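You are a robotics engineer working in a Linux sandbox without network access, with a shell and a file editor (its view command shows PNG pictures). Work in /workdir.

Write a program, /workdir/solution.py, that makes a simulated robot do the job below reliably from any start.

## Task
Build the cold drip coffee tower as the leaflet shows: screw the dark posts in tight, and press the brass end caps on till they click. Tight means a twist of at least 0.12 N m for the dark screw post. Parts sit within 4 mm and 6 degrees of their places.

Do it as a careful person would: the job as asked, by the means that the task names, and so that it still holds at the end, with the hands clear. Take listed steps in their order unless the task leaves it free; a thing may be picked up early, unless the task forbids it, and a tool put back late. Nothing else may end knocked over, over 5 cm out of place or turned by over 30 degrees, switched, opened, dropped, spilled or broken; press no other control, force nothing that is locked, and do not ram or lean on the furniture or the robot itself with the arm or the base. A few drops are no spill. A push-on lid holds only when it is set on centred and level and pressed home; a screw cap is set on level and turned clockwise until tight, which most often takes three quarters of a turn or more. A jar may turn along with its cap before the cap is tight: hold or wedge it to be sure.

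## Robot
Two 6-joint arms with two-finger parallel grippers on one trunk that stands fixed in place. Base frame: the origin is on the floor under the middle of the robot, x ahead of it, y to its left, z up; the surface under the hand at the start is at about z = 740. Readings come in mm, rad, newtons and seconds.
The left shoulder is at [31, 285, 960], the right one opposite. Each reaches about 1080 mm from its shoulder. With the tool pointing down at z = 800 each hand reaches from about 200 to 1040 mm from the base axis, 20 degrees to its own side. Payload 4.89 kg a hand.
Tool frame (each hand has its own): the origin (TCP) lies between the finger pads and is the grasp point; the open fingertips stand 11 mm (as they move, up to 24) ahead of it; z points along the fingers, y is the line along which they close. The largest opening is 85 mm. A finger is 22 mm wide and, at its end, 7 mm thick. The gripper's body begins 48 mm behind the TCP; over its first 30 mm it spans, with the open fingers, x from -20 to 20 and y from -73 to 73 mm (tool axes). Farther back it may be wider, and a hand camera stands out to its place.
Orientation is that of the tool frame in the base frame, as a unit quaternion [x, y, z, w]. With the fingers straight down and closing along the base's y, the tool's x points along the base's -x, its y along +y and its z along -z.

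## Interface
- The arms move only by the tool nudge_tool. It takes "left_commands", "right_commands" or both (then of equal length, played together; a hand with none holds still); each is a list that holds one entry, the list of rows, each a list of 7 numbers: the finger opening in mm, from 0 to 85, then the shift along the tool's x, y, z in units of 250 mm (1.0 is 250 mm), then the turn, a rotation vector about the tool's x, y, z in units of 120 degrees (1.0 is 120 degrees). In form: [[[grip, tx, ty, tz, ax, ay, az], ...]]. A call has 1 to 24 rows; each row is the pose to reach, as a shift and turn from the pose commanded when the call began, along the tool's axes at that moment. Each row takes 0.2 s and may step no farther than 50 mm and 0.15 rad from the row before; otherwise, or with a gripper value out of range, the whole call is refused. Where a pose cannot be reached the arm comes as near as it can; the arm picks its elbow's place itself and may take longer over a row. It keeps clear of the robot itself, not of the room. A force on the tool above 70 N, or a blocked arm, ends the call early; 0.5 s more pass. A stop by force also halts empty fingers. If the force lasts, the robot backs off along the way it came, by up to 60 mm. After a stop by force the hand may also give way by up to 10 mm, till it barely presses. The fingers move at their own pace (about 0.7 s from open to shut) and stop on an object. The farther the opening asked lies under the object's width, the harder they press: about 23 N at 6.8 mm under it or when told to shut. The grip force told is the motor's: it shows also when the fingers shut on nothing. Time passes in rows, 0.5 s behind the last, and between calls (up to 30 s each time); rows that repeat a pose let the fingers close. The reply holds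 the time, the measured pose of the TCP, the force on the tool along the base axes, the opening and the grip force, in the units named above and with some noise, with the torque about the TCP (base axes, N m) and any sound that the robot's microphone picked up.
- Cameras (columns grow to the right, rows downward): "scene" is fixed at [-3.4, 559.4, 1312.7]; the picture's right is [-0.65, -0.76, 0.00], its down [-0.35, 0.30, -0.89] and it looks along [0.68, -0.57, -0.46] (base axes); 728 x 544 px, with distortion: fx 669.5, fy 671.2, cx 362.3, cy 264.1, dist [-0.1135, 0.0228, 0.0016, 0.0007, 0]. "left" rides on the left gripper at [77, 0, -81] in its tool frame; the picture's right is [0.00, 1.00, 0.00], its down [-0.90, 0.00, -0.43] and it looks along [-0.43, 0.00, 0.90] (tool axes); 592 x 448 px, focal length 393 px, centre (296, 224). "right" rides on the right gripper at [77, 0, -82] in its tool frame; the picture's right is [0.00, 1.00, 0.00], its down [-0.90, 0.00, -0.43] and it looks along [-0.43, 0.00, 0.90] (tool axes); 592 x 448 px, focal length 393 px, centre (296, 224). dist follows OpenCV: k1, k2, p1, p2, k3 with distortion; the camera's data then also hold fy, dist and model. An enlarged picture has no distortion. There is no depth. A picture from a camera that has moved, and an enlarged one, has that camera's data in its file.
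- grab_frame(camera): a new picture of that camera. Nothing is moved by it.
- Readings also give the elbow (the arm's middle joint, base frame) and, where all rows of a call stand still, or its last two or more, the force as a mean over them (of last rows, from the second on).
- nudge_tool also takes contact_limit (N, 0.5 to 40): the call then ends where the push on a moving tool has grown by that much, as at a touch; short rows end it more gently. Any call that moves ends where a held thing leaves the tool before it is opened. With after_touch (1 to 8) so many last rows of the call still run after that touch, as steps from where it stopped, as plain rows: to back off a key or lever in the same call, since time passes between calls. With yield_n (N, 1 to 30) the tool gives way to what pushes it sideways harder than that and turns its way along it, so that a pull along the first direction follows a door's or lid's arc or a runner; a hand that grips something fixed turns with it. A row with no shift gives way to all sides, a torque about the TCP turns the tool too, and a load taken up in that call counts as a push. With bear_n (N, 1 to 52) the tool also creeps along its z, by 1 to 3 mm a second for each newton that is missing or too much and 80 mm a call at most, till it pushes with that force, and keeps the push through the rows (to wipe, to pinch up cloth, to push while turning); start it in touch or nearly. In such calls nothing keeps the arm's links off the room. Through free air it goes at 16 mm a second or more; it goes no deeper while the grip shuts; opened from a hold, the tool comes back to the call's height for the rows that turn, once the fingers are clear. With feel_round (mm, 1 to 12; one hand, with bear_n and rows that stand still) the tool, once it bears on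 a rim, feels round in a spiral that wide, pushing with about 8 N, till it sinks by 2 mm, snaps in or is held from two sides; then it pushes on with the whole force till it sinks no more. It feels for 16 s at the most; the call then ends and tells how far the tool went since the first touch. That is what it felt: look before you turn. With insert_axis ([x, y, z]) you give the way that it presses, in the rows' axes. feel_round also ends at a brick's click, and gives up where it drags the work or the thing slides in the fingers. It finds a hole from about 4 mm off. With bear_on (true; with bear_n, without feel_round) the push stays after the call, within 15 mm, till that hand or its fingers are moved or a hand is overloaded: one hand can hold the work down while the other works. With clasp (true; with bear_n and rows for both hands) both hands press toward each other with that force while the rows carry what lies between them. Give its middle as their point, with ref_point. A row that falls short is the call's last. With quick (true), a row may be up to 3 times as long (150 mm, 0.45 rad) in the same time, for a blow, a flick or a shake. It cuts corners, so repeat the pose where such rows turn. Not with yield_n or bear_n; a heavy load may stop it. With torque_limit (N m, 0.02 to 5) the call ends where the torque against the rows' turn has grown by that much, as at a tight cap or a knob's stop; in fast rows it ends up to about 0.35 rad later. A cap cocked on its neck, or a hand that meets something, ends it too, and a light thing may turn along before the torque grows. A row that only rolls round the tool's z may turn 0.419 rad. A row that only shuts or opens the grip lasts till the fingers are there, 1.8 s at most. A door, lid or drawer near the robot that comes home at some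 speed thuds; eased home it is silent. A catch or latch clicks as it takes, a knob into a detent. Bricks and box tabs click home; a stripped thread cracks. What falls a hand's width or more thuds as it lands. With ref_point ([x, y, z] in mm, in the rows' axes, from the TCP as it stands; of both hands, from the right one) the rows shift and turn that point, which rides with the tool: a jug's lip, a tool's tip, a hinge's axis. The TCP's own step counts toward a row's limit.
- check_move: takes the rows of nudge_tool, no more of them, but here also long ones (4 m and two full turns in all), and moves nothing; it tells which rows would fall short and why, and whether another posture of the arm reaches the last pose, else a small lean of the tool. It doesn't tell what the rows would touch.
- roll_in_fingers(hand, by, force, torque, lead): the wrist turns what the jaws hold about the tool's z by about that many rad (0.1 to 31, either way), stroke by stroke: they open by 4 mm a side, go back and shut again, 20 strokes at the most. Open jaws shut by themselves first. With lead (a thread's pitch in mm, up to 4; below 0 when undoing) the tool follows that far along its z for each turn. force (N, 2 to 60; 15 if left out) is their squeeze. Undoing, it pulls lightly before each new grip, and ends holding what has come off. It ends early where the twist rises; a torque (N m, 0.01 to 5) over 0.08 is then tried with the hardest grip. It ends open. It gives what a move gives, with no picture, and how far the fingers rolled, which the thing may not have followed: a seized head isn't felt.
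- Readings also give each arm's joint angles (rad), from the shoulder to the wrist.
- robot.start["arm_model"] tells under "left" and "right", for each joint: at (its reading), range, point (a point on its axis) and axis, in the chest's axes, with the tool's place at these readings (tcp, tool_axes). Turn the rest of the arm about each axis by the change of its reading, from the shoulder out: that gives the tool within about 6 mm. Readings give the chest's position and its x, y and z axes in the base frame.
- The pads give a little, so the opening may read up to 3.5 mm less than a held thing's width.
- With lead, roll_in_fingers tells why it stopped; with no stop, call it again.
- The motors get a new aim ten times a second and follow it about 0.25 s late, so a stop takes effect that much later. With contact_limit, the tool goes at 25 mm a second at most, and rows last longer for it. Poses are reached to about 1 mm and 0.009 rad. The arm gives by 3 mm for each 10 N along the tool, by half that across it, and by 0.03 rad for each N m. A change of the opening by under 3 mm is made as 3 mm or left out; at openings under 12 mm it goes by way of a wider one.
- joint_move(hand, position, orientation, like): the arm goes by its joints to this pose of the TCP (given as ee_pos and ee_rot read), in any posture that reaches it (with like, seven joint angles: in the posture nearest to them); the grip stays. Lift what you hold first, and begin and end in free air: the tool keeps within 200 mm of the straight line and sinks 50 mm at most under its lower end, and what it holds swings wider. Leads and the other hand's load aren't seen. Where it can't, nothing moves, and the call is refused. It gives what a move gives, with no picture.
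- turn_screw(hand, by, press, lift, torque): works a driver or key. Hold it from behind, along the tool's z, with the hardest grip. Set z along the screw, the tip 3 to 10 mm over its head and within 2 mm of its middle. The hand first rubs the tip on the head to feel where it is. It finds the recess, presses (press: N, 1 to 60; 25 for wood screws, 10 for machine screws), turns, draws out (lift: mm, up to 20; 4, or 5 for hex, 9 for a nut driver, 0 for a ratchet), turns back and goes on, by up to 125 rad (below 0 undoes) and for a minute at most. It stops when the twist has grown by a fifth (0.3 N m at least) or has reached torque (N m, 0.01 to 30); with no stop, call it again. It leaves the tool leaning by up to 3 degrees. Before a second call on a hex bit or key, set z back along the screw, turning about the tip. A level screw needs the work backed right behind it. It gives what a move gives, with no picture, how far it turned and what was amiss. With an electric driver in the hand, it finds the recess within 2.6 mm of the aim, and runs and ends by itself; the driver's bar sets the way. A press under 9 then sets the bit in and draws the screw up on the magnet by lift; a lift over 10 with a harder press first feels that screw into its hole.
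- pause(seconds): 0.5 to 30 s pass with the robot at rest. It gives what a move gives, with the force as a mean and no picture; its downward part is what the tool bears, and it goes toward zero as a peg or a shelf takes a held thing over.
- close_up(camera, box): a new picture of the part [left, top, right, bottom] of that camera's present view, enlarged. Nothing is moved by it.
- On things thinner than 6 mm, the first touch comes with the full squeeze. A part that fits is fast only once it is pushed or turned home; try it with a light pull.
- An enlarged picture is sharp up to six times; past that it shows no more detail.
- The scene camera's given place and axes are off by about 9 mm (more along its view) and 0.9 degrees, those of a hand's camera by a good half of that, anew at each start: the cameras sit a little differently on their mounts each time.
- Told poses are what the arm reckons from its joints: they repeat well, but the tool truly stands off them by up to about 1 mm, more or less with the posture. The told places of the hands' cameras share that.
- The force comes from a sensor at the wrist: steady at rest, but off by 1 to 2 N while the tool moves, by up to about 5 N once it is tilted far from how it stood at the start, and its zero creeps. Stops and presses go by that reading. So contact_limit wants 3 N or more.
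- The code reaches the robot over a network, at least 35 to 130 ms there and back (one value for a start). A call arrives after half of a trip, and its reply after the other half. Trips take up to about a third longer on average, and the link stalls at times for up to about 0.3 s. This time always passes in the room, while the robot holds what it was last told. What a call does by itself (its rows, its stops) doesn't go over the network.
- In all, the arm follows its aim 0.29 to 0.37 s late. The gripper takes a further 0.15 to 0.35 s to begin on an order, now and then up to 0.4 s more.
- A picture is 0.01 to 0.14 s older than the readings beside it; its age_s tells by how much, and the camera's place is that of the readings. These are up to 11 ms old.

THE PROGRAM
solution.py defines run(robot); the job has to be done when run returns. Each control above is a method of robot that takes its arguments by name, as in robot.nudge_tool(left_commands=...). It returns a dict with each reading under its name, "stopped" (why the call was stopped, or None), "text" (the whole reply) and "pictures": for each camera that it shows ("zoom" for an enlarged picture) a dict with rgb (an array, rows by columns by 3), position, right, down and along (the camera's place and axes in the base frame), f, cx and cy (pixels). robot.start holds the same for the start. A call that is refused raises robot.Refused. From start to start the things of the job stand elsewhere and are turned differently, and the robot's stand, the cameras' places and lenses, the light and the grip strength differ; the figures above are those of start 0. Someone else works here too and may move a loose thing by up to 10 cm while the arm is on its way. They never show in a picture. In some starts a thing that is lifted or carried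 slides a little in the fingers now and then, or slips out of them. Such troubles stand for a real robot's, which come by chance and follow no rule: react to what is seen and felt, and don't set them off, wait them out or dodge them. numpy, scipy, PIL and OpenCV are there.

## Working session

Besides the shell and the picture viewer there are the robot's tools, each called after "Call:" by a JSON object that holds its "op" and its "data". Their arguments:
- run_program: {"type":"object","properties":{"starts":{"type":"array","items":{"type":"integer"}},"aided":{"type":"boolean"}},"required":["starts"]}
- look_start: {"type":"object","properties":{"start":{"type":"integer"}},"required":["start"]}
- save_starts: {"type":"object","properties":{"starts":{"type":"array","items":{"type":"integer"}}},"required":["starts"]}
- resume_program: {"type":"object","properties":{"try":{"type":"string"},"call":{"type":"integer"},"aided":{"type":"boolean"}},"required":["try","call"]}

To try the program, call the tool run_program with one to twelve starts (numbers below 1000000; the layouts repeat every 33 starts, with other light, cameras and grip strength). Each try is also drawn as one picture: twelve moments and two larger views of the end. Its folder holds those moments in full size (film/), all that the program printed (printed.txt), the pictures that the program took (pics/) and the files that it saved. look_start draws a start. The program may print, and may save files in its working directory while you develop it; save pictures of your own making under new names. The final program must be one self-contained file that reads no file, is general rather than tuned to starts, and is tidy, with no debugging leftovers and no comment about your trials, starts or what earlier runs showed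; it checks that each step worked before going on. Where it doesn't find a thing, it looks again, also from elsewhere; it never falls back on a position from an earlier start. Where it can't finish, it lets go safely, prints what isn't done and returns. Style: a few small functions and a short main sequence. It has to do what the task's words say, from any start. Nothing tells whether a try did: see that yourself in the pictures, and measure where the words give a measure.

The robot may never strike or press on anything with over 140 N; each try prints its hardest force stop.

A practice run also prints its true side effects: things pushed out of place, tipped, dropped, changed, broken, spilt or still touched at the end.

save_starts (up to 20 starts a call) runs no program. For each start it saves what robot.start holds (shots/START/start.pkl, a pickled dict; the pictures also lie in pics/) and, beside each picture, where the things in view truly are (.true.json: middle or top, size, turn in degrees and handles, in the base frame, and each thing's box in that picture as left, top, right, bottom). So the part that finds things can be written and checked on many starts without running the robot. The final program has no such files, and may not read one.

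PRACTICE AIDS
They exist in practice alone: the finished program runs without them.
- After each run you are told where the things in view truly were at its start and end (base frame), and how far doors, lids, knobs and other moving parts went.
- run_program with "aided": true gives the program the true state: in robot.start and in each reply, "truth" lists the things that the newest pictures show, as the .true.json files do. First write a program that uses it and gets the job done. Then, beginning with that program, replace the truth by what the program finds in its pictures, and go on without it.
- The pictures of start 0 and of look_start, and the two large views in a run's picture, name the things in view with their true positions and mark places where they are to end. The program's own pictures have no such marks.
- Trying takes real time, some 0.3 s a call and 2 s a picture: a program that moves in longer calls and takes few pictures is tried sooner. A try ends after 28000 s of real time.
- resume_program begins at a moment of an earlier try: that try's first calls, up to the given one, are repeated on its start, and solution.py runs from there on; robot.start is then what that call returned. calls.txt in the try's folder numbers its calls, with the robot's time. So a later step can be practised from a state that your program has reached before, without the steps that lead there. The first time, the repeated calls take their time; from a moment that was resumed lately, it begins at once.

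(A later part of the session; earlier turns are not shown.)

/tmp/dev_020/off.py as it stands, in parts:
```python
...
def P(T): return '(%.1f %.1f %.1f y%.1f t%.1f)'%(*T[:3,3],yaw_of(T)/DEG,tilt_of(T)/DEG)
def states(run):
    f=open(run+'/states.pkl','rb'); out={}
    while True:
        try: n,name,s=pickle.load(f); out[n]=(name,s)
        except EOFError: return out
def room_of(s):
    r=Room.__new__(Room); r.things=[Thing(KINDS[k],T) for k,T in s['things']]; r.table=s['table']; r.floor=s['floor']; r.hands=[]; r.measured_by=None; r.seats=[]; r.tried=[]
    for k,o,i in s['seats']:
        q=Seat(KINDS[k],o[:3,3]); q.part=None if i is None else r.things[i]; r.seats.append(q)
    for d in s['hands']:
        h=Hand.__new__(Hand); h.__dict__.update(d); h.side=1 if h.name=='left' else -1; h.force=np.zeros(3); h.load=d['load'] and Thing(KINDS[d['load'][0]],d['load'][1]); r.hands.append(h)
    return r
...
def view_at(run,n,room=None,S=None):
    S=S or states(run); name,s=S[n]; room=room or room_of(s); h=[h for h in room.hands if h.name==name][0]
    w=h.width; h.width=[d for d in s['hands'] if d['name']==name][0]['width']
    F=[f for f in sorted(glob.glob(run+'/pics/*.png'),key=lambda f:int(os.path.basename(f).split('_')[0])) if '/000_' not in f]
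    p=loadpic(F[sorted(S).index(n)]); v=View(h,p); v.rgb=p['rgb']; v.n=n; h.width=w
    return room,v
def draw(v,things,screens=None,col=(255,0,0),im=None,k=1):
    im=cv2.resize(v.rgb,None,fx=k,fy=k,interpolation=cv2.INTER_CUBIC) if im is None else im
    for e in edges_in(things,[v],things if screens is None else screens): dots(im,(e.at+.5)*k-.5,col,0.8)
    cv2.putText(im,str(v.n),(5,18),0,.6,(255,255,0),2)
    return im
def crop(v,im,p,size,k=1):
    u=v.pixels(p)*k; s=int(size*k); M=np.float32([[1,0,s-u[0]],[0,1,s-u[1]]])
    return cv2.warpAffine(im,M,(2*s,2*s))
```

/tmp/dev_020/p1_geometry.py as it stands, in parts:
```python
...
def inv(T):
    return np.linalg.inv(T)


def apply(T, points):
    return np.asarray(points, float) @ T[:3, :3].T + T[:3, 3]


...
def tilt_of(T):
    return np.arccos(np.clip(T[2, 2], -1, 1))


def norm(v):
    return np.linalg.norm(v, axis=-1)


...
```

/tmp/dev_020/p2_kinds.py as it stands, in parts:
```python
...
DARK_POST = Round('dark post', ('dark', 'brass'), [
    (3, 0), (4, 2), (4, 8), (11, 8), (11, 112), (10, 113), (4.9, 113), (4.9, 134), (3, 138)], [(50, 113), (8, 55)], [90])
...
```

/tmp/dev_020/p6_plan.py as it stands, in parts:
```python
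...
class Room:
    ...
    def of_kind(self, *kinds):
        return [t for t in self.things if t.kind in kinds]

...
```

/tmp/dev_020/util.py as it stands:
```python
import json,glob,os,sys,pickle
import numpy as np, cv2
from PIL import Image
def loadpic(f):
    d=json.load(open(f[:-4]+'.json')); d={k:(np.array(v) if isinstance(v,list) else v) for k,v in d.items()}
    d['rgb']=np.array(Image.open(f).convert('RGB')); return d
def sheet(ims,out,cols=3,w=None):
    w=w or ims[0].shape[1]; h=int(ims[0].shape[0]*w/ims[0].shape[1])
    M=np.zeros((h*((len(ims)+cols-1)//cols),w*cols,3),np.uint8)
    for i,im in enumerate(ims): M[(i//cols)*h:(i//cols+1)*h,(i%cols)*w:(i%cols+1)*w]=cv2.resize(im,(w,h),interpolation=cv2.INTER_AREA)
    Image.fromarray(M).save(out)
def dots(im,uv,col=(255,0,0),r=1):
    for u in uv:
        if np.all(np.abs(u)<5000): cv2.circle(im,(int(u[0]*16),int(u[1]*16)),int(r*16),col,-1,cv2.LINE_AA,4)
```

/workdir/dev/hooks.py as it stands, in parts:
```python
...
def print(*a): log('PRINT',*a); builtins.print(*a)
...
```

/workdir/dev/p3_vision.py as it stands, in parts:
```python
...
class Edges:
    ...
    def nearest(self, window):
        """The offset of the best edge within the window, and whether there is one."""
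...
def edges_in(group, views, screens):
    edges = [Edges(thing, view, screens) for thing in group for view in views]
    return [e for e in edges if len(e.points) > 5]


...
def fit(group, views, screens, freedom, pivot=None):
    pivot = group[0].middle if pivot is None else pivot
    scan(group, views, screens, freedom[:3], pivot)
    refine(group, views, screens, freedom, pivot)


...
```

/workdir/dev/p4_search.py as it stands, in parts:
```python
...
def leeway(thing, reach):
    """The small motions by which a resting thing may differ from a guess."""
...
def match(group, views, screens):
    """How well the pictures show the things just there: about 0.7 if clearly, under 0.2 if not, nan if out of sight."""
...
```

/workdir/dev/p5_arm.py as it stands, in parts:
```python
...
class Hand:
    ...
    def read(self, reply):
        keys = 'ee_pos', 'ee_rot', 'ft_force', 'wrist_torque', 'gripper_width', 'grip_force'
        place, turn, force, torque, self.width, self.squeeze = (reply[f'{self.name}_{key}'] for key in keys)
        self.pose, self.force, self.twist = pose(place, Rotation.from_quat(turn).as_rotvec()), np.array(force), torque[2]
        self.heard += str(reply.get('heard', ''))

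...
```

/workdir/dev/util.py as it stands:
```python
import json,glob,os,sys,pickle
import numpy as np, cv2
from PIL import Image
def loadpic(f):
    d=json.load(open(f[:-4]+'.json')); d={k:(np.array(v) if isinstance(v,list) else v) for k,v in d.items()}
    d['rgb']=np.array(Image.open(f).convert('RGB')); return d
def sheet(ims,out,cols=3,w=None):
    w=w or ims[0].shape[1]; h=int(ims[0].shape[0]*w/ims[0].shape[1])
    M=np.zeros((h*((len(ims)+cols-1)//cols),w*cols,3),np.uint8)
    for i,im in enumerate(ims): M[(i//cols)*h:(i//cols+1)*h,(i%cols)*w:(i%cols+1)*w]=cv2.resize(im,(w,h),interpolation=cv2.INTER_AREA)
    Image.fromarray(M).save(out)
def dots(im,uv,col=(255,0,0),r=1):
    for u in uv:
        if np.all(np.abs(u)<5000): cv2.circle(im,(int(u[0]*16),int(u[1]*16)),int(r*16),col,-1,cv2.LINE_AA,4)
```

Call:
{"op": "run_program", "data": {"starts": [3,5,6,9,11,12,13,16], "aided": true}}

```text
start 3: the program ran to its end; ended at 2054 s after 684 calls; force stops 0; side effects: none; picture: runs/021_start3/film.png
truly, at the start (base frame, mm): drip tower base middle [829.0, -83.0, 750.0], turned -164.0 degrees; pale long post middle [893.0, 277.0, 838.0], turned -81.0 degrees; pale long post middle [901.0, 222.0, 838.0], turned -81.0 degrees; pale long post middle [910.0, 167.0, 838.0], turned -81.0 degrees; pale long post middle [919.0, 111.0, 838.0], turned -81.0 degrees; tower plate middle [638.0, 57.0, 759.0], turned -88.0 degrees; tower plate middle [647.0, -342.0, 759.0], turned -113.0 degrees; coffee carafe middle [835.0, -576.0, 778.0], turned 154.0 degrees; glass funnel middle [943.0, 12.0, 783.0], turned -169.0 degrees; coffee basket middle [829.0, -479.0, 775.0], turned 80.0 degrees; drip screen middle [715.0, -558.0, 751.0], turned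 -63.0 degrees; water globe middle [846.0, -368.0, 811.0], turned -119.0 degrees; globe lid middle [621.0, -509.0, 757.0], turned -69.0 degrees; dark screw post middle [833.0, 268.0, 821.0], turned -81.0 degrees; brass end cap middle [571.0, 268.0, 752.0], turned -100.0 degrees; dark screw post middle [842.0, 213.0, 821.0], turned -81.0 degrees
truly, at the end (base frame, mm): drip tower base middle [829.0, -83.0, 750.0], turned -166.0 degrees; pale long post middle [893.0, 277.0, 838.0], turned -81.0 degrees; pale long post middle [901.0, 222.0, 838.0], turned -81.0 degrees; pale long post middle [910.0, 167.0, 838.0], turned -81.0 degrees; pale long post middle [919.0, 111.0, 838.0], turned -81.0 degrees; tower plate middle [829.0, -83.0, 870.0], turned -166.0 degrees; tower plate middle [647.0, -342.0, 759.0], turned -113.0 degrees; coffee carafe middle [828.0, -82.0, 794.0], turned -147.0 degrees; glass funnel middle [844.0, -136.0, 918.0], turned 95.0 degrees; coffee basket middle [829.0, -479.0, 775.0], turned 80.0 degrees; drip screen middle [715.0, -558.0, 751.0], turned -63.0 degrees; water globe middle [846.0, -368.0, 811.0], turned -119.0 degrees; globe lid middle [621.0, -509.0, 757.0], turned -69.0 degrees; dark screw post middle [748.0, -57.0, 821.0], turned -102.0 degrees; brass end cap middle [571.0, 268.0, 752.0], turned -100.0 degrees; dark screw post middle [771.0, -144.0, 821.0], turned -105.0 degrees
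Trouble: the part slipped out of the fingers.
Trouble: the funnel is not where it was.
Trouble: the funnel is not where it was.
Trouble: the funnel is not where it was.
Trouble: the part slipped out of the fingers.
Not built in: funnel, basket, screen, pale post, pale post, pale post, pale post, plate, cap, cap, cap, cap, globe, lid.

start 5: the simulator could not run this start; take another

start 6: the program ran to its end; ended at 3082 s after 1051 calls; force stops 0; side effects: none; picture: runs/021_start6/film.png
truly, at the start (base frame, mm): drip tower base middle [733.0, 43.0, 750.0], turned 26.0 degrees; pale long post middle [846.0, 363.0, 838.0], turned -102.0 degrees; pale long post middle [834.0, 309.0, 838.0], turned -102.0 degrees; pale long post middle [823.0, 254.0, 838.0], turned -102.0 degrees; pale long post middle [811.0, 199.0, 838.0], turned -102.0 degrees; tower plate middle [624.0, 274.0, 759.0], turned -99.0 degrees; tower plate middle [631.0, -199.0, 759.0], turned -92.0 degrees; coffee carafe middle [955.0, -102.0, 778.0], turned -92.0 degrees; glass funnel middle [849.0, -404.0, 783.0], turned 166.0 degrees; coffee basket middle [595.0, -445.0, 775.0], turned -160.0 degrees; drip screen middle [867.0, -322.0, 751.0], turned -151.0 degrees; water globe middle [809.0, -219.0, 811.0], turned -85.0 degrees; globe lid middle [658.0, -348.0, 757.0], turned -35.0 degrees; dark screw post middle [787.0, 376.0, 821.0], turned -102.0 degrees; brass end cap middle [623.0, 430.0, 752.0], turned -73.0 degrees; dark screw post middle [775.0, 321.0, 821.0], turned -102.0 degrees
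truly, at the end (base frame, mm): drip tower base middle [736.0, 41.0, 750.0], turned 26.0 degrees; pale long post middle [781.0, 113.0, 954.0], turned -124.0 degrees; pale long post middle [690.0, -30.0, 954.0], turned -125.0 degrees; pale long post middle [652.0, 50.0, 954.0], turned -124.0 degrees; pale long post middle [820.0, 32.0, 954.0], turned -124.0 degrees; tower plate middle [737.0, 41.0, 870.0], turned -154.0 degrees; tower plate middle [736.0, 41.0, 1015.0], turned -154.0 degrees; coffee carafe middle [736.0, 41.0, 794.0], turned -82.0 degrees; glass funnel middle [737.0, 41.0, 888.0], turned -153.0 degrees; coffee basket middle [737.0, 41.0, 914.0], turned -119.0 degrees; water globe middle [735.0, 40.0, 1043.0], turned -64.0 degrees; globe lid middle [735.0, 40.0, 1116.0], turned 80.0 degrees; dark screw post middle [652.0, 51.0, 821.0], turned -125.0 degrees; brass end cap middle [820.0, 32.0, 1033.0], turned -107.0 degrees; dark screw post middle [691.0, -30.0, 821.0], turned -121.0 degrees; brass end cap middle [652.0, 50.0, 1033.0], turned 158.0 degrees
Trouble: the part slipped out of the fingers.
Trouble: the part slipped out of the fingers.
Trouble: the part slipped out of the fingers.
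Trouble: the part slipped out of the fingers.
Trouble: the part slipped out of the fingers.
Trouble: the lid is not where it was.
The tower is built.

start 9: the program ran to its end; ended at 2156 s after 730 calls; force stops 0; side effects: none; picture: runs/021_start9/film.png
truly, at the start (base frame, mm): drip tower base middle [907.0, 61.0, 750.0], turned 13.0 degrees; pale long post middle [865.0, 365.0, 838.0], turned -105.0 degrees; pale long post middle [850.0, 312.0, 838.0], turned -105.0 degrees; pale long post middle [835.0, 258.0, 838.0], turned -105.0 degrees; pale long post middle [820.0, 204.0, 838.0], turned -105.0 degrees; tower plate middle [590.0, 230.0, 759.0], turned -83.0 degrees; tower plate middle [592.0, -125.0, 759.0], turned -102.0 degrees; coffee carafe middle [815.0, -451.0, 778.0], turned 67.0 degrees; glass funnel middle [736.0, 15.0, 783.0], turned -78.0 degrees; coffee basket middle [654.0, -298.0, 775.0], turned -13.0 degrees; drip screen middle [794.0, -331.0, 751.0], turned 147.0 degrees; water globe middle [897.0, -242.0, 803.0], turned 84.0 degrees; globe lid middle [582.0, -465.0, 757.0], turned -162.0 degrees; dark screw post middle [807.0, 381.0, 821.0], turned -105.0 degrees; brass end cap middle [602.0, 408.0, 752.0], turned -89.0 degrees; dark screw post middle [792.0, 327.0, 821.0], turned -105.0 degrees
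truly, at the end (base frame, mm): drip tower base middle [912.0, 58.0, 750.0], turned 10.0 degrees; pale long post middle [865.0, 365.0, 838.0], turned -105.0 degrees; pale long post middle [850.0, 311.0, 838.0], turned -105.0 degrees; pale long post middle [835.0, 258.0, 838.0], turned -105.0 degrees; pale long post middle [820.0, 204.0, 838.0], turned -105.0 degrees; tower plate middle [590.0, 230.0, 759.0], turned -83.0 degrees; tower plate middle [592.0, -125.0, 759.0], turned -102.0 degrees; coffee carafe middle [815.0, -451.0, 778.0], turned 67.0 degrees; glass funnel middle [736.0, 15.0, 783.0], turned -78.0 degrees; coffee basket middle [654.0, -298.0, 775.0], turned -13.0 degrees; drip screen middle [794.0, -331.0, 751.0], turned 147.0 degrees; water globe middle [897.0, -242.0, 803.0], turned 84.0 degrees; globe lid middle [582.0, -465.0, 757.0], turned -162.0 degrees; dark screw post middle [849.0, 1.0, 821.0], turned -91.0 degrees; brass end cap middle [602.0, 408.0, 752.0], turned -89.0 degrees; dark screw post middle [976.0, 114.0, 821.0], turned -107.0 degrees
Trouble: the part slipped out of the fingers.
Trouble: the part slipped out of the fingers.
Trouble: no dark post is to be found.
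Trouble: no dark post is to be found.
Trouble: no dark post is to be found.
Trouble: no dark post is to be found.
Not built in: dark post, carafe, plate, funnel, basket, screen, pale post, pale post, pale post, pale post, plate, cap, cap, cap, cap, globe, lid.

start 11: the program ran to its end; ended at 3343 s after 1179 calls; force stops 0; side effects: none; picture: runs/021_start11/film.png
truly, at the start (base frame, mm): drip tower base middle [884.0, 10.0, 750.0], turned -177.0 degrees; pale long post middle [952.0, 411.0, 838.0], turned -99.0 degrees; pale long post middle [943.0, 356.0, 838.0], turned -99.0 degrees; pale long post middle [935.0, 301.0, 838.0], turned -99.0 degrees; pale long post middle [926.0, 245.0, 838.0], turned -99.0 degrees; tower plate middle [696.0, 243.0, 759.0], turned -96.0 degrees; tower plate middle [689.0, -188.0, 759.0], turned -100.0 degrees; coffee carafe middle [837.0, -348.0, 778.0], turned -96.0 degrees; glass funnel middle [839.0, 113.0, 783.0], turned 139.0 degrees; coffee basket middle [955.0, -424.0, 775.0], turned -67.0 degrees; drip screen middle [976.0, -118.0, 751.0], turned 14.0 degrees; water globe middle [867.0, -237.0, 811.0], turned -84.0 degrees; globe lid middle [730.0, -366.0, 757.0], turned -48.0 degrees; dark screw post middle [893.0, 421.0, 821.0], turned -99.0 degrees; brass end cap middle [695.0, 451.0, 752.0], turned -58.0 degrees; dark screw post middle [884.0, 365.0, 821.0], turned -99.0 degrees
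truly, at the end (base frame, mm): drip tower base middle [890.0, 8.0, 750.0], turned -178.0 degrees; pale long post middle [817.0, 51.0, 954.0], turned -119.0 degrees; pale long post middle [819.0, -39.0, 954.0], turned -148.0 degrees; pale long post middle [961.0, 55.0, 954.0], turned -134.0 degrees; pale long post middle [963.0, -35.0, 954.0], turned -149.0 degrees; tower plate middle [891.0, 8.0, 870.0], turned -179.0 degrees; tower plate middle [890.0, 7.0, 1015.0], turned -178.0 degrees; coffee carafe middle [891.0, 8.0, 794.0], turned -125.0 degrees; glass funnel middle [891.0, 9.0, 888.0], turned 142.0 degrees; coffee basket middle [892.0, 10.0, 914.0], turned -20.0 degrees; drip screen middle [893.0, 11.0, 951.0], turned 101.0 degrees; water globe middle [890.0, 7.0, 1043.0], turned -74.0 degrees; globe lid middle [889.0, 6.0, 1116.0], turned -15.0 degrees; dark screw post middle [817.0, 51.0, 821.0], turned -113.0 degrees; brass end cap middle [963.0, -35.0, 1033.0], turned 32.0 degrees; dark screw post middle [820.0, -39.0, 821.0], turned -94.0 degrees
Trouble: the part slipped out of the fingers.
Trouble: the part slipped out of the fingers.
Trouble: the part slipped out of the fingers.
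Trouble: the part slipped out of the fingers.
Trouble: the part slipped out of the fingers.
Trouble: the part slipped out of the fingers.
Trouble: the fingers did not close on the cap.
The tower is built.

start 12: the simulator could not run this start; take another

start 13: the program ran to its end; ended at 1899 s after 611 calls; force stops 0; side effects: none; picture: runs/021_start13/film.png
truly, at the start (base frame, mm): drip tower base middle [796.0, -3.0, 750.0], turned 154.0 degrees; pale long post middle [840.0, 336.0, 838.0], turned -89.0 degrees; pale long post middle [841.0, 280.0, 838.0], turned -89.0 degrees; pale long post middle [842.0, 224.0, 838.0], turned -89.0 degrees; pale long post middle [843.0, 168.0, 838.0], turned -89.0 degrees; tower plate middle [662.0, 223.0, 759.0], turned -92.0 degrees; tower plate middle [590.0, -219.0, 759.0], turned -92.0 degrees; coffee carafe middle [726.0, -500.0, 778.0], turned 70.0 degrees; glass funnel middle [906.0, 39.0, 783.0], turned 6.0 degrees; coffee basket middle [876.0, -298.0, 775.0], turned 30.0 degrees; drip screen middle [651.0, -412.0, 751.0], turned -105.0 degrees; water globe middle [773.0, -306.0, 811.0], turned -89.0 degrees; globe lid middle [622.0, -533.0, 757.0], turned 90.0 degrees; dark screw post middle [780.0, 335.0, 821.0], turned -89.0 degrees; brass end cap middle [521.0, 301.0, 752.0], turned -88.0 degrees; dark screw post middle [781.0, 279.0, 821.0], turned -89.0 degrees
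truly, at the end (base frame, mm): drip tower base middle [795.0, -2.0, 750.0], turned 154.0 degrees; pale long post middle [840.0, 336.0, 838.0], turned -89.0 degrees; pale long post middle [841.0, 280.0, 838.0], turned -89.0 degrees; pale long post middle [842.0, 224.0, 838.0], turned -89.0 degrees; pale long post middle [843.0, 168.0, 838.0], turned -89.0 degrees; tower plate middle [662.0, 223.0, 759.0], turned -92.0 degrees; tower plate middle [590.0, -219.0, 759.0], turned -92.0 degrees; coffee carafe middle [726.0, -500.0, 778.0], turned 70.0 degrees; glass funnel middle [906.0, 39.0, 783.0], turned 5.0 degrees; coffee basket middle [876.0, -298.0, 775.0], turned 30.0 degrees; drip screen middle [651.0, -412.0, 751.0], turned -105.0 degrees; water globe middle [773.0, -306.0, 811.0], turned -89.0 degrees; globe lid middle [622.0, -533.0, 757.0], turned 90.0 degrees; dark screw post middle [840.0, -74.0, 821.0], turned -101.0 degrees; brass end cap middle [521.0, 301.0, 752.0], turned -88.0 degrees; dark screw post middle [733.0, -28.0, 771.0], turned 80.0 degrees
Trouble: the part slipped out of the fingers.
Trouble: the part slipped out of the fingers.
Trouble: the dark post is not where it was.
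Trouble: no dark post is to be found.
Trouble: no dark post is to be found.
Trouble: the dark post is not where it was.
Not built in: dark post, dark post, carafe, plate, funnel, basket, screen, pale post, pale post, pale post, pale post, plate, cap, cap, cap, cap, globe, lid.

start 16: the program ran to its end; ended at 1477 s after 459 calls; force stops 0; side effects: none; picture: runs/021_start16/film.png
truly, at the start (base frame, mm): drip tower base middle [725.0, -82.0, 750.0], turned -179.0 degrees; pale long post middle [819.0, 266.0, 838.0], turned -72.0 degrees; pale long post middle [836.0, 213.0, 838.0], turned -72.0 degrees; pale long post middle [854.0, 160.0, 838.0], turned -72.0 degrees; pale long post middle [871.0, 107.0, 838.0], turned -72.0 degrees; tower plate middle [561.0, 100.0, 759.0], turned -89.0 degrees; tower plate middle [594.0, -277.0, 759.0], turned -91.0 degrees; coffee carafe middle [665.0, -573.0, 778.0], turned 126.0 degrees; glass funnel middle [900.0, -430.0, 783.0], turned 159.0 degrees; coffee basket middle [841.0, -217.0, 775.0], turned 99.0 degrees; drip screen middle [574.0, -488.0, 751.0], turned 55.0 degrees; water globe middle [749.0, -403.0, 811.0], turned -81.0 degrees; globe lid middle [821.0, -559.0, 757.0], turned 118.0 degrees; dark screw post middle [762.0, 248.0, 821.0], turned -72.0 degrees; brass end cap middle [548.0, 242.0, 752.0], turned 40.0 degrees; dark screw post middle [779.0, 194.0, 821.0], turned -72.0 degrees
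truly, at the end (base frame, mm): drip tower base middle [722.0, -78.0, 750.0], turned 176.0 degrees; pale long post middle [819.0, 266.0, 838.0], turned -72.0 degrees; pale long post middle [836.0, 213.0, 838.0], turned -72.0 degrees; pale long post middle [854.0, 160.0, 838.0], turned -72.0 degrees; pale long post middle [871.0, 107.0, 838.0], turned -72.0 degrees; tower plate middle [561.0, 100.0, 759.0], turned -88.0 degrees; tower plate middle [594.0, -277.0, 759.0], turned -91.0 degrees; coffee carafe middle [665.0, -573.0, 778.0], turned 126.0 degrees; glass funnel middle [900.0, -430.0, 783.0], turned 159.0 degrees; coffee basket middle [841.0, -217.0, 775.0], turned 99.0 degrees; drip screen middle [574.0, -488.0, 751.0], turned 55.0 degrees; water globe middle [749.0, -403.0, 811.0], turned -81.0 degrees; globe lid middle [821.0, -559.0, 757.0], turned 118.0 degrees; dark screw post middle [669.0, 167.0, 761.0], turned -69.0 degrees; brass end cap middle [548.0, 242.0, 752.0], turned 40.0 degrees; dark screw post middle [647.0, -119.0, 821.0], turned -62.0 degrees
Trouble: the part slipped out of the fingers.
Trouble: no dark post is to be found.
Trouble: no dark post is to be found.
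Trouble: no dark post is to be found.
Trouble: no dark post is to be found.
Not built in: dark post, carafe, plate, funnel, basket, screen, pale post, pale post, pale post, pale post, plate, cap, cap, cap, cap, globe, lid.
```

```bash
cd /workdir; for s in 3 6 9 11 13 16; do echo == $s; grep "TUMBLE\|PRINT\|swing_of\|set_aside\|\] find" runs/021_start$s/log.txt | awk -F'|' '{print $3}' | awk '{n=substr($1,2)+0; if(n>60)print}' | cut -c1-110 | head -40; done
```

```text
== 3
c63] find globe (845.9 -368.5 748.0 y61.1 t0.0) 0.71 
c82] set_aside funnel True 2.0s
c360] TUMBLE plate (637.8 57.9 910.1 y-88.1 t0.2)
c361] PRINT Trouble: the part slipped out of the fingers.
c400] find plate (638.6 56.9 754.0 y-88.0 t0.0) 0.92 2.1s
c400] find funnel (889.4 -290.1 756.0 y61.0 t0.0) 0.55 
c407] find funnel (888.7 -290.4 756.0 y61.0 t0.0) 0.55 13.0s
c433] PRINT Trouble: the funnel is not where it was.
c471] find globe (845.9 -368.5 748.0 y61.1 t0.0) 0.60 
c471] find funnel (889.5 -290.4 756.0 y61.1 t0.0) 0.55 
c485] find globe (845.9 -368.5 748.0 y61.1 t0.0) 0.69 21.5s
c485] find funnel (888.7 -290.0 756.0 y61.1 t0.0) 0.61 13.7s
c491] PRINT Trouble: the funnel is not where it was.
c529] find funnel (889.4 -290.2 756.0 y61.1 t0.0) 0.56 
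c536] find funnel (888.5 -290.5 756.0 y61.1 t0.0) 0.54 69.2s
c542] PRINT Trouble: the funnel is not where it was.
c580] find funnel (889.5 -290.5 756.0 y61.0 t0.0) 0.53 
c587] find funnel (888.7 -290.4 756.0 y61.0 t0.0) 0.57 12.1s
c601] TUMBLE funnel (843.1 -135.1 930.5 y40.7 t0.1)
c602] PRINT Trouble: the part slipped out of the fingers.
c640] find globe (846.0 -368.5 748.0 y61.0 t0.0) 0.61 
c640] find funnel NONE 13.5s
c677] find funnel NONE 20.3s
c683] find globe (846.0 -368.5 748.0 y61.0 t0.0) 0.70 
c683] find funnel NONE 22.7s
c684] PRINT Not built in: funnel, basket, screen, pale post, pale post, pale post, pale post, plate, cap, cap,
== 6
c63] find globe (808.5 -219.7 748.0 y-85.1 t0.0) 0.68 25.9s
c77] TUMBLE dark post (795.1 94.0 836.5 y38.5 t0.4)
c78] PRINT Trouble: the part slipped out of the fingers.
c116] find dark post (795.3 92.5 760.0 y0.0 t0.0) 0.70 11.3s
c116] find globe (808.4 -219.8 748.0 y-85.3 t0.0) 0.61 
c130] find dark post (795.7 92.6 760.0 y0.0 t0.0) 0.69 19.7s
c130] find globe (808.5 -219.9 748.0 y-85.3 t0.0) 0.70 
c302] TUMBLE dark post (788.4 374.9 806.3 y18.3 t0.2)
c303] PRINT Trouble: the part slipped out of the fingers.
c341] find dark post (788.6 375.3 752.0 y78.0 t0.0) 0.75 
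c341] find globe (808.6 -219.7 748.0 y-85.1 t0.0) 0.62 
c355] find dark post (788.6 375.3 752.0 y78.0 t0.0) 0.73 1.1s
c355] find globe (808.4 -219.8 748.0 y-85.1 t0.0) 0.72 
c449] TUMBLE plate (624.5 273.2 805.7 y-99.5 t0.5)
c450] PRINT Trouble: the part slipped out of the fingers.
c489] find plate (628.6 267.2 754.0 y79.2 t0.0) 0.87 1.8s
c489] find globe (808.4 -219.7 748.0 y-85.2 t0.0) 0.60 
c495] find globe (808.5 -219.8 748.0 y-85.2 t0.0) 0.71 
c645] TUMBLE pale post (784.2 229.3 814.6 y43.4 t0.1)
c646] PRINT Trouble: the part slipped out of the fingers.
c686] find pale post (784.0 229.0 760.0 y0.0 t0.0) 0.61 19.1s
c686] find globe (808.4 -219.8 748.0 y-85.3 t0.0) 0.60 
c700] find pale post (784.2 228.9 760.0 y0.0 t0.0) 0.63 19.3s
c700] find globe (808.5 -219.9 748.0 y-85.3 t0.0) 0.71 
c906] TUMBLE lid (719.3 -41.0 1132.7 y25.4 t0.2)
c907] PRINT Trouble: the part slipped out of the fingers.
c946] find lid (993.9 -247.5 770.5 y58.9 t133.8) 0.77 5.5s
c955] find lid (993.5 -247.6 771.4 y58.7 t133.9) 0.78 10.1s
c974] set_aside lid True 1.1s
c980] PRINT Trouble: the lid is not where it was.
c1018] find lid (609.4 -355.3 740.0 y0.0 t0.0) 0.82 1.3s
c1025] find lid (609.5 -355.2 740.0 y0.0 t0.0) 0.87 1.3s
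c1051] PRINT The tower is built.
== 9
c69] PRINT Trouble: the part slipped out of the fingers.
c107] find dark post (749.5 215.5 752.0 y74.6 t0.0) 0.54 
c114] find dark post (749.5 215.6 760.0 y0.0 t0.0) 0.79 18.7s
c249] TUMBLE dark post (836.0 116.3 849.7 y30.5 t2.0)
c250] PRINT Trouble: the part slipped out of the fingers.
c288] find dark post (823.5 114.2 752.5 y-31.3 t91.6) 0.45 18.3s
c297] find dark post NONE 20.8s
c434] PRINT Trouble: no dark post is to be found.
c474] find dark post NONE 19.0s
c511] find dark post (822.8 113.8 751.8 y-31.6 t91.2) 0.45 91.0s
c519] find dark post NONE 32.1s
c519] PRINT Trouble: no dark post is to be found.
c556] find dark post NONE 17.5s
c593] find dark post (823.5 114.3 751.6 y-31.8 t91.0) 0.47 32.1s
c601] find dark post NONE 34.8s
c601] PRINT Trouble: no dark post is to be found.
c638] find dark post (823.9 114.8 752.8 y-31.3 t92.5) 0.47 18.7s
c647] find dark post NONE 21.5s
c647] PRINT Trouble: no dark post is to be found.
c684] find dark post NONE 19.0s
c721] find dark post (823.6 114.1 750.9 y-33.6 t90.5) 0.46 28.6s
c729] find dark post NONE 32.8s
c730] PRINT Not built in: dark post, carafe, plate, funnel, basket, screen, pale post, pale post, pale post, p
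== 11
c244] TUMBLE dark post (820.9 -40.1 840.8 y31.6 t0.2)
c245] PRINT Trouble: the part slipped out of the fingers.
c283] find dark post (821.4 -40.5 760.0 y0.0 t0.0) 0.64 12.6s
c283] find globe (866.5 -237.4 748.0 y-84.1 t0.0) 0.60 
c296] find dark post (820.7 -40.4 760.0 y0.0 t0.0) 0.63 20.4s
c296] find globe (866.5 -237.3 748.0 y-84.1 t0.0) 0.69 21.8s
c501] TUMBLE screen (904.1 -12.0 973.4 y-123.2 t0.1)
c502] PRINT Trouble: the part slipped out of the fingers.
c541] find globe (866.4 -237.3 748.0 y-84.0 t0.0) 0.60 
c541] find screen (997.5 -139.3 740.0 y0.0 t0.0) 0.92 56.0s
c558] find globe (866.4 -237.2 748.0 y-84.0 t0.0) 0.69 22.4s
c558] find screen (997.6 -139.0 740.0 y0.0 t0.0) 0.93 1.2s
c616] TUMBLE pale post (947.2 189.4 871.8 y-1.4 t0.2)
c617] PRINT Trouble: the part slipped out of the fingers.
c656] find pale post (947.5 188.7 740.0 y0.0 t0.0) 0.87 3.3s
c656] find globe (866.6 -237.3 748.0 y-84.0 t0.0) 0.62 
c671] find pale post (947.4 188.8 740.0 y0.0 t0.0) 0.88 3.9s
c671] find globe (866.5 -237.2 748.0 y-84.0 t0.0) 0.70 21.8s
c775] TUMBLE cap (788.5 -5.2 1063.7 y33.2 t0.2)
c776] PRINT Trouble: the part slipped out of the fingers.
c815] find cap (984.2 -82.8 740.0 y0.0 t0.0) 0.86 
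c820] find cap (984.1 -82.7 740.0 y0.0 t0.0) 0.88 1.0s
c861] TUMBLE cap (849.9 221.3 803.8 y-15.1 t0.3)
c862] PRINT Trouble: the part slipped out of the fingers.
c900] find globe (866.4 -237.3 748.0 y-84.0 t0.0) 0.61 
c900] find cap (827.6 137.0 740.0 y0.0 t0.0) 0.61 
c913] find globe (866.4 -237.2 748.0 y-84.0 t0.0) 0.70 19.9s
c913] find cap (822.6 126.1 750.9 y59.5 t87.0) 0.88 3.7s
c952] PRINT Trouble: the part slipped out of the fingers.
c990] find cap (826.8 131.6 740.0 y0.0 t0.0) 0.59 1.1s
c1000] find cap (821.2 121.7 749.9 y55.7 t86.0) 0.85 3.8s
c1012] PRINT Trouble: the fingers did not close on the cap.
c1052] find globe (866.4 -237.3 748.0 y-84.0 t0.0) 0.61 
c1052] find cap (826.9 130.8 740.0 y0.0 t0.0) 0.60 
c1068] find globe (866.4 -237.2 748.0 y-84.0 t0.0) 0.70 19.5s
c1068] find cap (821.2 120.5 750.3 y54.8 t86.4) 0.89 3.7s
c1179] PRINT The tower is built.
== 13
c63] find globe (773.3 -305.6 748.0 y-89.0 t0.0) 0.68 26.1s
c76] TUMBLE dark post (832.5 88.8 866.4 y62.9 t0.1)
c77] PRINT Trouble: the part slipped out of the fingers.
c115] find dark post (827.8 94.2 769.1 y-134.5 t89.7) 0.49 15.9s
c115] find globe (773.4 -305.4 748.0 y-88.8 t0.0) 0.61 
c128] find dark post (827.9 94.7 770.3 y45.3 t90.2) 0.48 20.6s
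c128] find globe (773.4 -305.5 748.0 y-88.8 t0.0) 0.68 21.1s
c212] TUMBLE dark post (831.6 -9.3 837.0 y21.8 t0.1)
c213] PRINT Trouble: the part slipped out of the fingers.
c252] find dark post (833.3 83.2 769.0 y-150.1 t88.2) 0.50 17.2s
c252] find dark post NONE 16.3s
c252] find globe (773.4 -305.3 748.0 y-88.9 t0.0) 0.61 
c289] find dark post NONE 28.3s
c302] find dark post (832.9 83.6 770.1 y-150.2 t89.1) 0.47 31.9s
c302] find dark post NONE 32.4s
c302] find globe (773.4 -305.5 748.0 y-88.9 t0.0) 0.67 30.3s
c371] PRINT Trouble: the dark post is not where it was.
c409] find dark post (833.1 82.3 769.1 y-150.6 t89.4) 0.48 15.8s
c409] find dark post (800.8 -42.0 772.1 y-13.7 t91.4) 0.52 14.1s
c409] find globe (773.7 -305.3 748.0 y-88.8 t0.0) 0.61 
c430] find dark post NONE 20.8s
c430] find dark post NONE 20.7s
c430] find globe (773.4 -305.5 748.0 y-88.8 t0.0) 0.69 23.1s
c430] PRINT Trouble: no dark post is to be found.
c467] find dark post (833.4 82.5 768.8 y-150.4 t88.7) 0.48 18.2s
c467] find dark post (801.0 -41.2 770.7 y-13.5 t90.7) 0.57 14.7s
c467] find globe (773.4 -305.3 748.0 y-88.8 t0.0) 0.59 
c487] find dark post NONE 21.6s
c487] find dark post NONE 21.7s
c487] find globe (773.3 -305.5 748.0 y-88.8 t0.0) 0.67 23.9s
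c487] PRINT Trouble: no dark post is to be found.
c524] find dark post (833.2 82.4 769.0 y-150.4 t88.5) 0.50 16.6s
c524] find dark post (800.9 -40.7 770.0 y-19.7 t90.1) 0.55 17.1s
c524] find globe (773.3 -305.4 748.0 y-88.8 t0.0) 0.62 
c544] find dark post (833.1 82.5 769.8 y-150.1 t89.9) 0.46 21.2s
c544] find dark post NONE 21.7s
c544] find globe (773.4 -305.5 748.0 y-88.8 t0.0) 0.68 23.0s
c551] PRINT Trouble: the dark post is not where it was.
c589] find dark post (833.3 82.4 768.9 y-150.5 t88.9) 0.48 16.7s
c589] find dark post (800.9 -41.0 771.3 y-13.4 t91.0) 0.58 16.6s
== 16
c174] TUMBLE dark post (742.6 191.0 837.1 y-10.3 t0.2)
c175] PRINT Trouble: the part slipped out of the fingers.
c214] find dark post (463.2 -763.3 740.0 y0.0 t0.0) 0.51 20.4s
c214] find globe (749.3 -402.4 748.0 y-80.8 t0.0) 0.63 
c227] find dark post NONE 23.0s
c227] find globe (749.1 -402.5 748.0 y-80.8 t0.0) 0.71 
c282] PRINT Trouble: no dark post is to be found.
c320] find dark post (469.6 -783.7 740.0 y0.0 t0.0) 0.53 21.1s
c326] find dark post NONE 23.6s
c326] PRINT Trouble: no dark post is to be found.
c364] find dark post (467.6 -776.6 740.0 y0.0 t0.0) 0.54 20.6s
c370] find dark post NONE 22.7s
c370] PRINT Trouble: no dark post is to be found.
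c408] find dark post (467.4 -779.1 740.0 y0.0 t0.0) 0.47 78.7s
c414] find dark post NONE 22.2s
c414] PRINT Trouble: no dark post is to be found.
c452] find dark post (469.2 -785.6 740.0 y0.0 t0.0) 0.57 2.6s
c458] find dark post NONE 20.6s
c459] PRINT Not built in: dark post, carafe, plate, funnel, basket, screen, pale post, pale post, pale post, p
```

```bash
cd /workdir && cat > dev/sg.py <<'E'
# sg.py run:n[:after] ... : sheet of pictures, with the world known at picture 'after' (none: raw)
exec(open('/workdir/dev/off.py').read())
ims=[]
for a in sys.argv[1:]:
    r,n,*b=a.split(':'); run='runs/'+r; S=states(run); ns=sorted(S); n=min(k for k in ns if k>=int(n))
    room=room_of(S[min([k for k in ns if k>=int(b[0])] or [ns[-1]])][1]) if b else None
    room,v=view_at(run,n,room,S); ims.append(draw(v,room.things if b else []))
sheet(ims,'pics/v.png',3,592)
E
python dev/sg.py 021_start9:290 021_start9:294 021_start13:412 021_start13:418 021_start13:423 021_start3:403; grep -h picture runs/021_start16/log.txt | tail -22 | awk '{printf "%s ",$NF}'
```

```text
414 417 419 421 423 425 427 429 431 433 436 438 440 442 444 446 448 450 452 454 456 458 
```

View /workdir/pics/v.png

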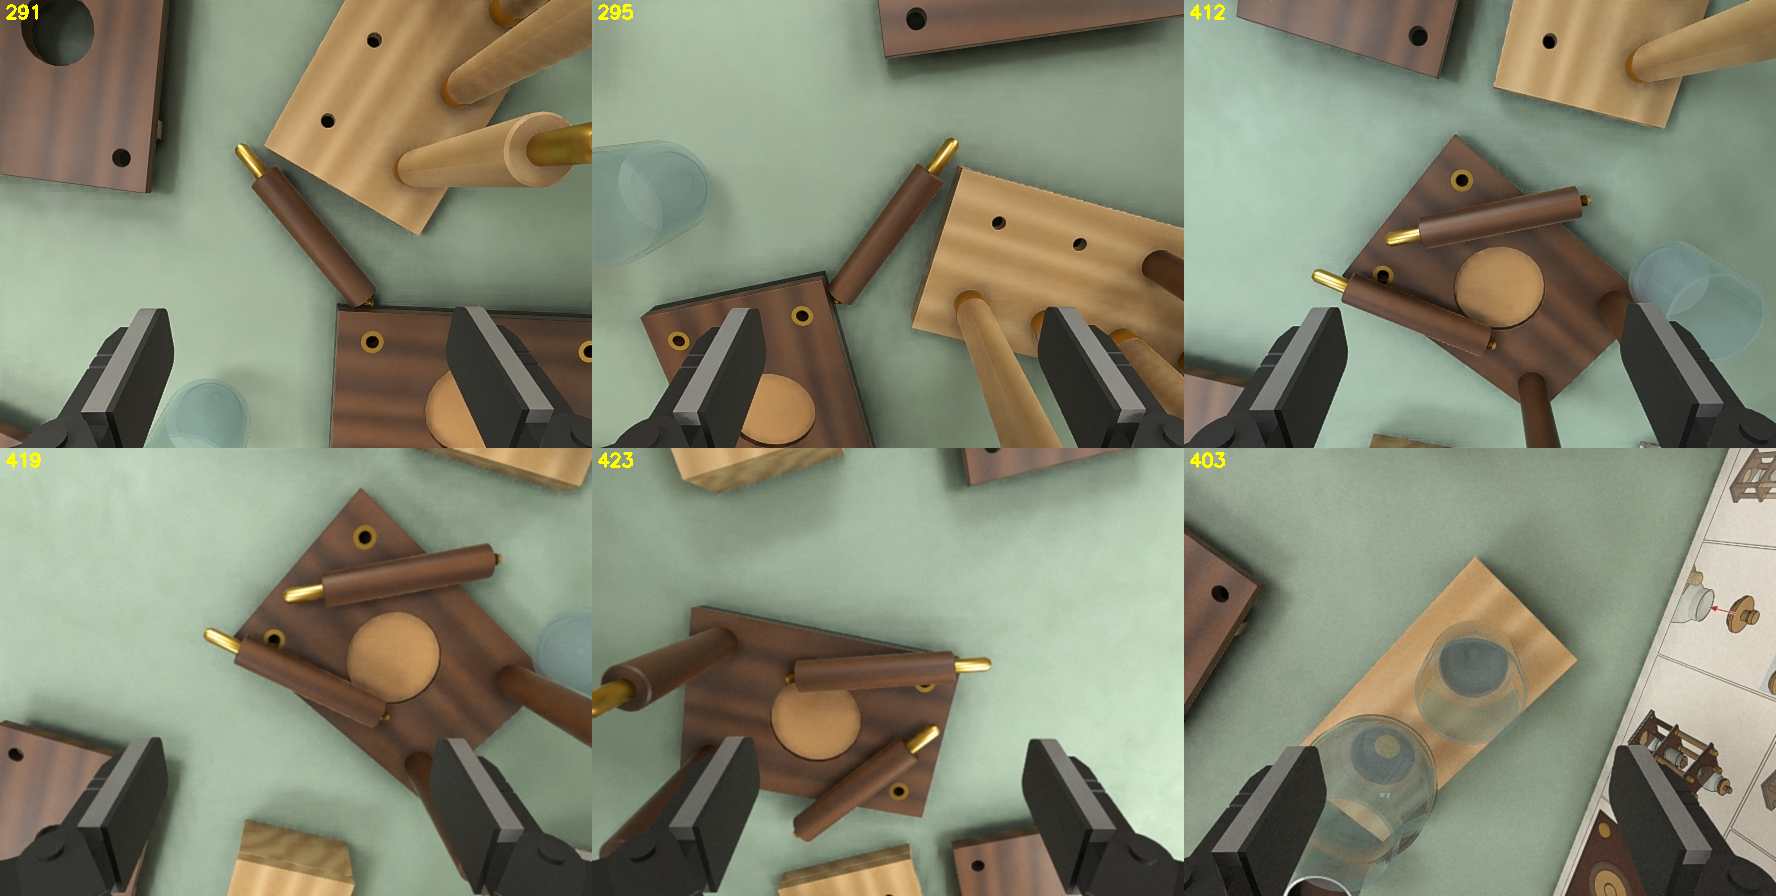

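```bash
cd /workdir && cat > dev/t_b.py <<'E'
exec(open('/workdir/dev/off.py').read())
ims=[]
for run,ns,after in (('021_start9',(291,293,295),291),('021_start13',(412,419,423),412)):
    run='runs/'+run; S=states(run); room=room_of(S[after][1]); V=[view_at(run,n,room,S)[1] for n in ns]
    t=[t for t in room.of_kind(DARK_POST) if tilt_of(t.pose)>1][0]
    for k in range(2): fit([t],V,room.things,leeway(t,5))
    print(P(t.pose),match([t],V,room.things))
    for v in V:
        for e in edges_in([t],[v],room.things):
            miss,found=e.nearest(4); z=apply(inv(t.pose),e.points); side=(z[:,2]>10)&(z[:,2]<110)
            print(v.n,len(miss),'side n',side.sum(),'miss',np.percentile(miss[side],[10,50,90]).round(1),'px/mm',norm(e.gradient).mean().round(2),'rest',np.percentile(abs(miss[~side]),[25,50,75]).round(1),'%.2f'%match([t],[v],room.things))
        ims.append(crop(v,draw(v,[t],room.things,k=2),t.middle,130,2))
sheet(ims,'pics/v.png',3,520)
E
python dev/t_b.py
```

```text
Traceback (most recent call last):
  File "/workdir/dev/t_b.py", line 4, in <module>
    run='runs/'+run; S=states(run); room=room_of(S[after][1]); V=[view_at(run,n,room,S)[1] for n in ns]
                                                                  ~~~~~~~^^^^^^^^^^^^^^
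  File "<string>", line 23, in view_at
KeyError: 293
```

View /workdir/pics/v.png

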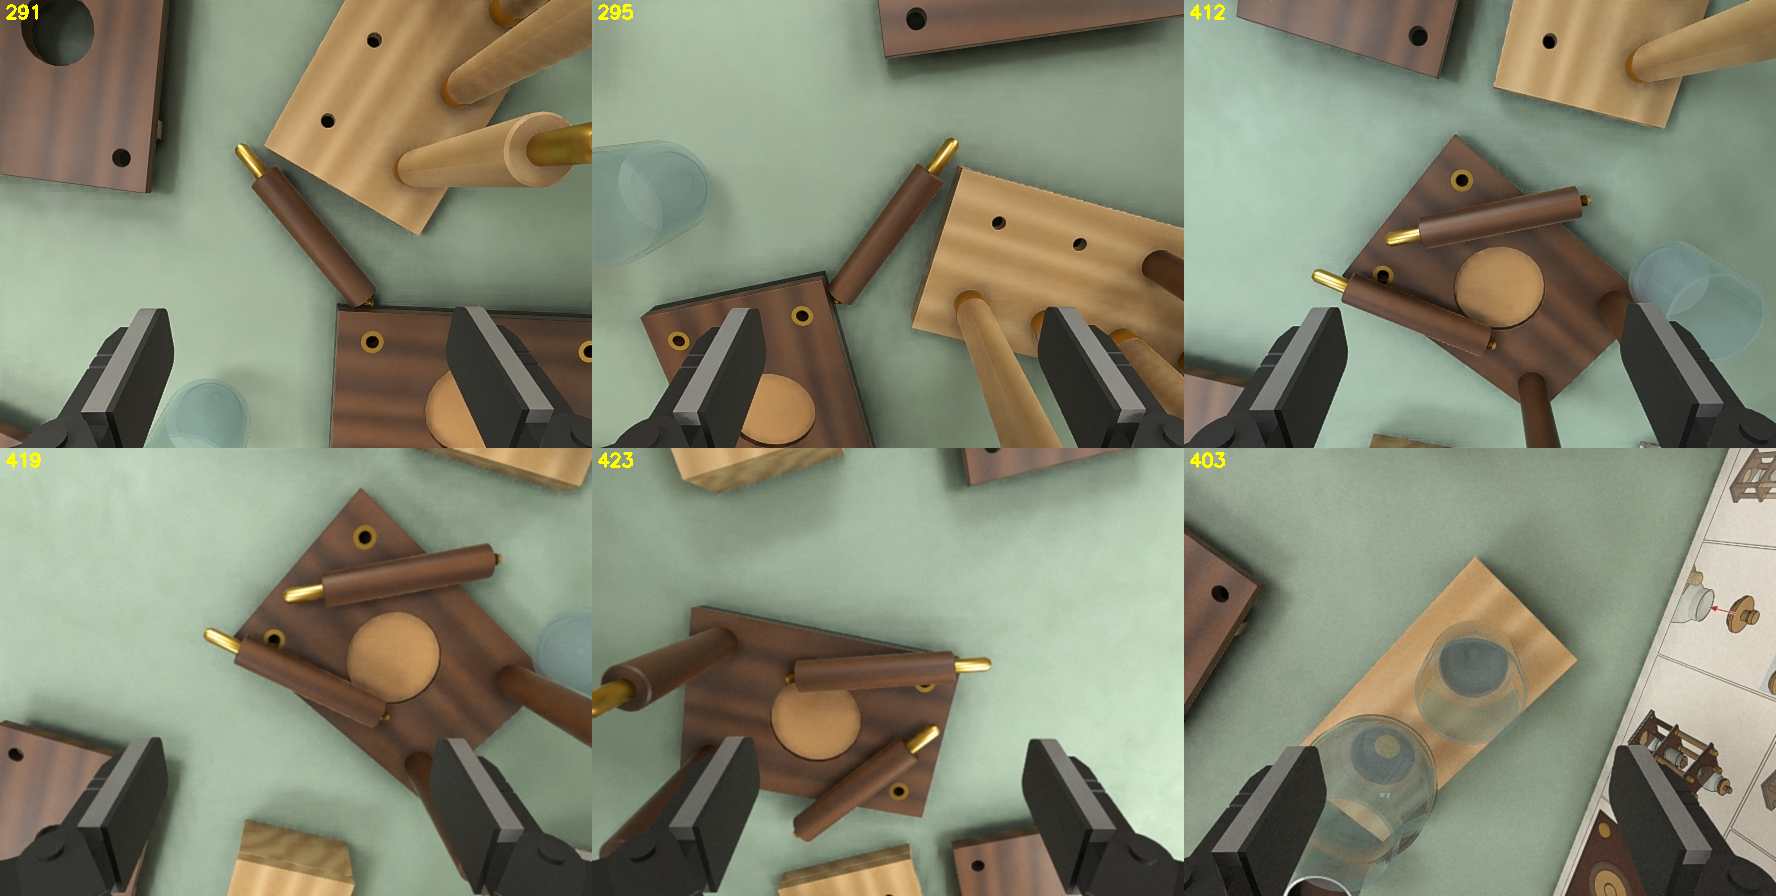

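```bash
cd /workdir && sed -i 's/(291,293,295)/(291,295,297)/' dev/t_b.py && python dev/t_b.py && echo OK
```

```text
(822.4 112.2 754.3 y-33.4 t91.9) 0.5789159018530712
291 134 side n 50 miss [-3.8  0.8  2.9] px/mm 1.54 rest [0.3 0.6 1.2] 0.57
295 152 side n 50 miss [-2.4  0.3  2.6] px/mm 1.53 rest [0.3 0.7 1.4] 0.55
297 136 side n 50 miss [-3.4  0.2  3.1] px/mm 1.53 rest [0.4 0.6 1.3] 0.55
(834.5 81.4 770.6 y29.4 t90.5) 0.4232494595776711
412 135 side n 50 miss [-2.9 -0.8  2.4] px/mm 1.52 rest [0.5 1.3 2.5] 0.31
419 152 side n 50 miss [-2.5 -0.5  0.7] px/mm 1.6 rest [0.3 1.  2. ] 0.47
423 155 side n 50 miss [-2.3  0.3  2.7] px/mm 1.39 rest [0.5 1.  2. ] 0.43
OK
```

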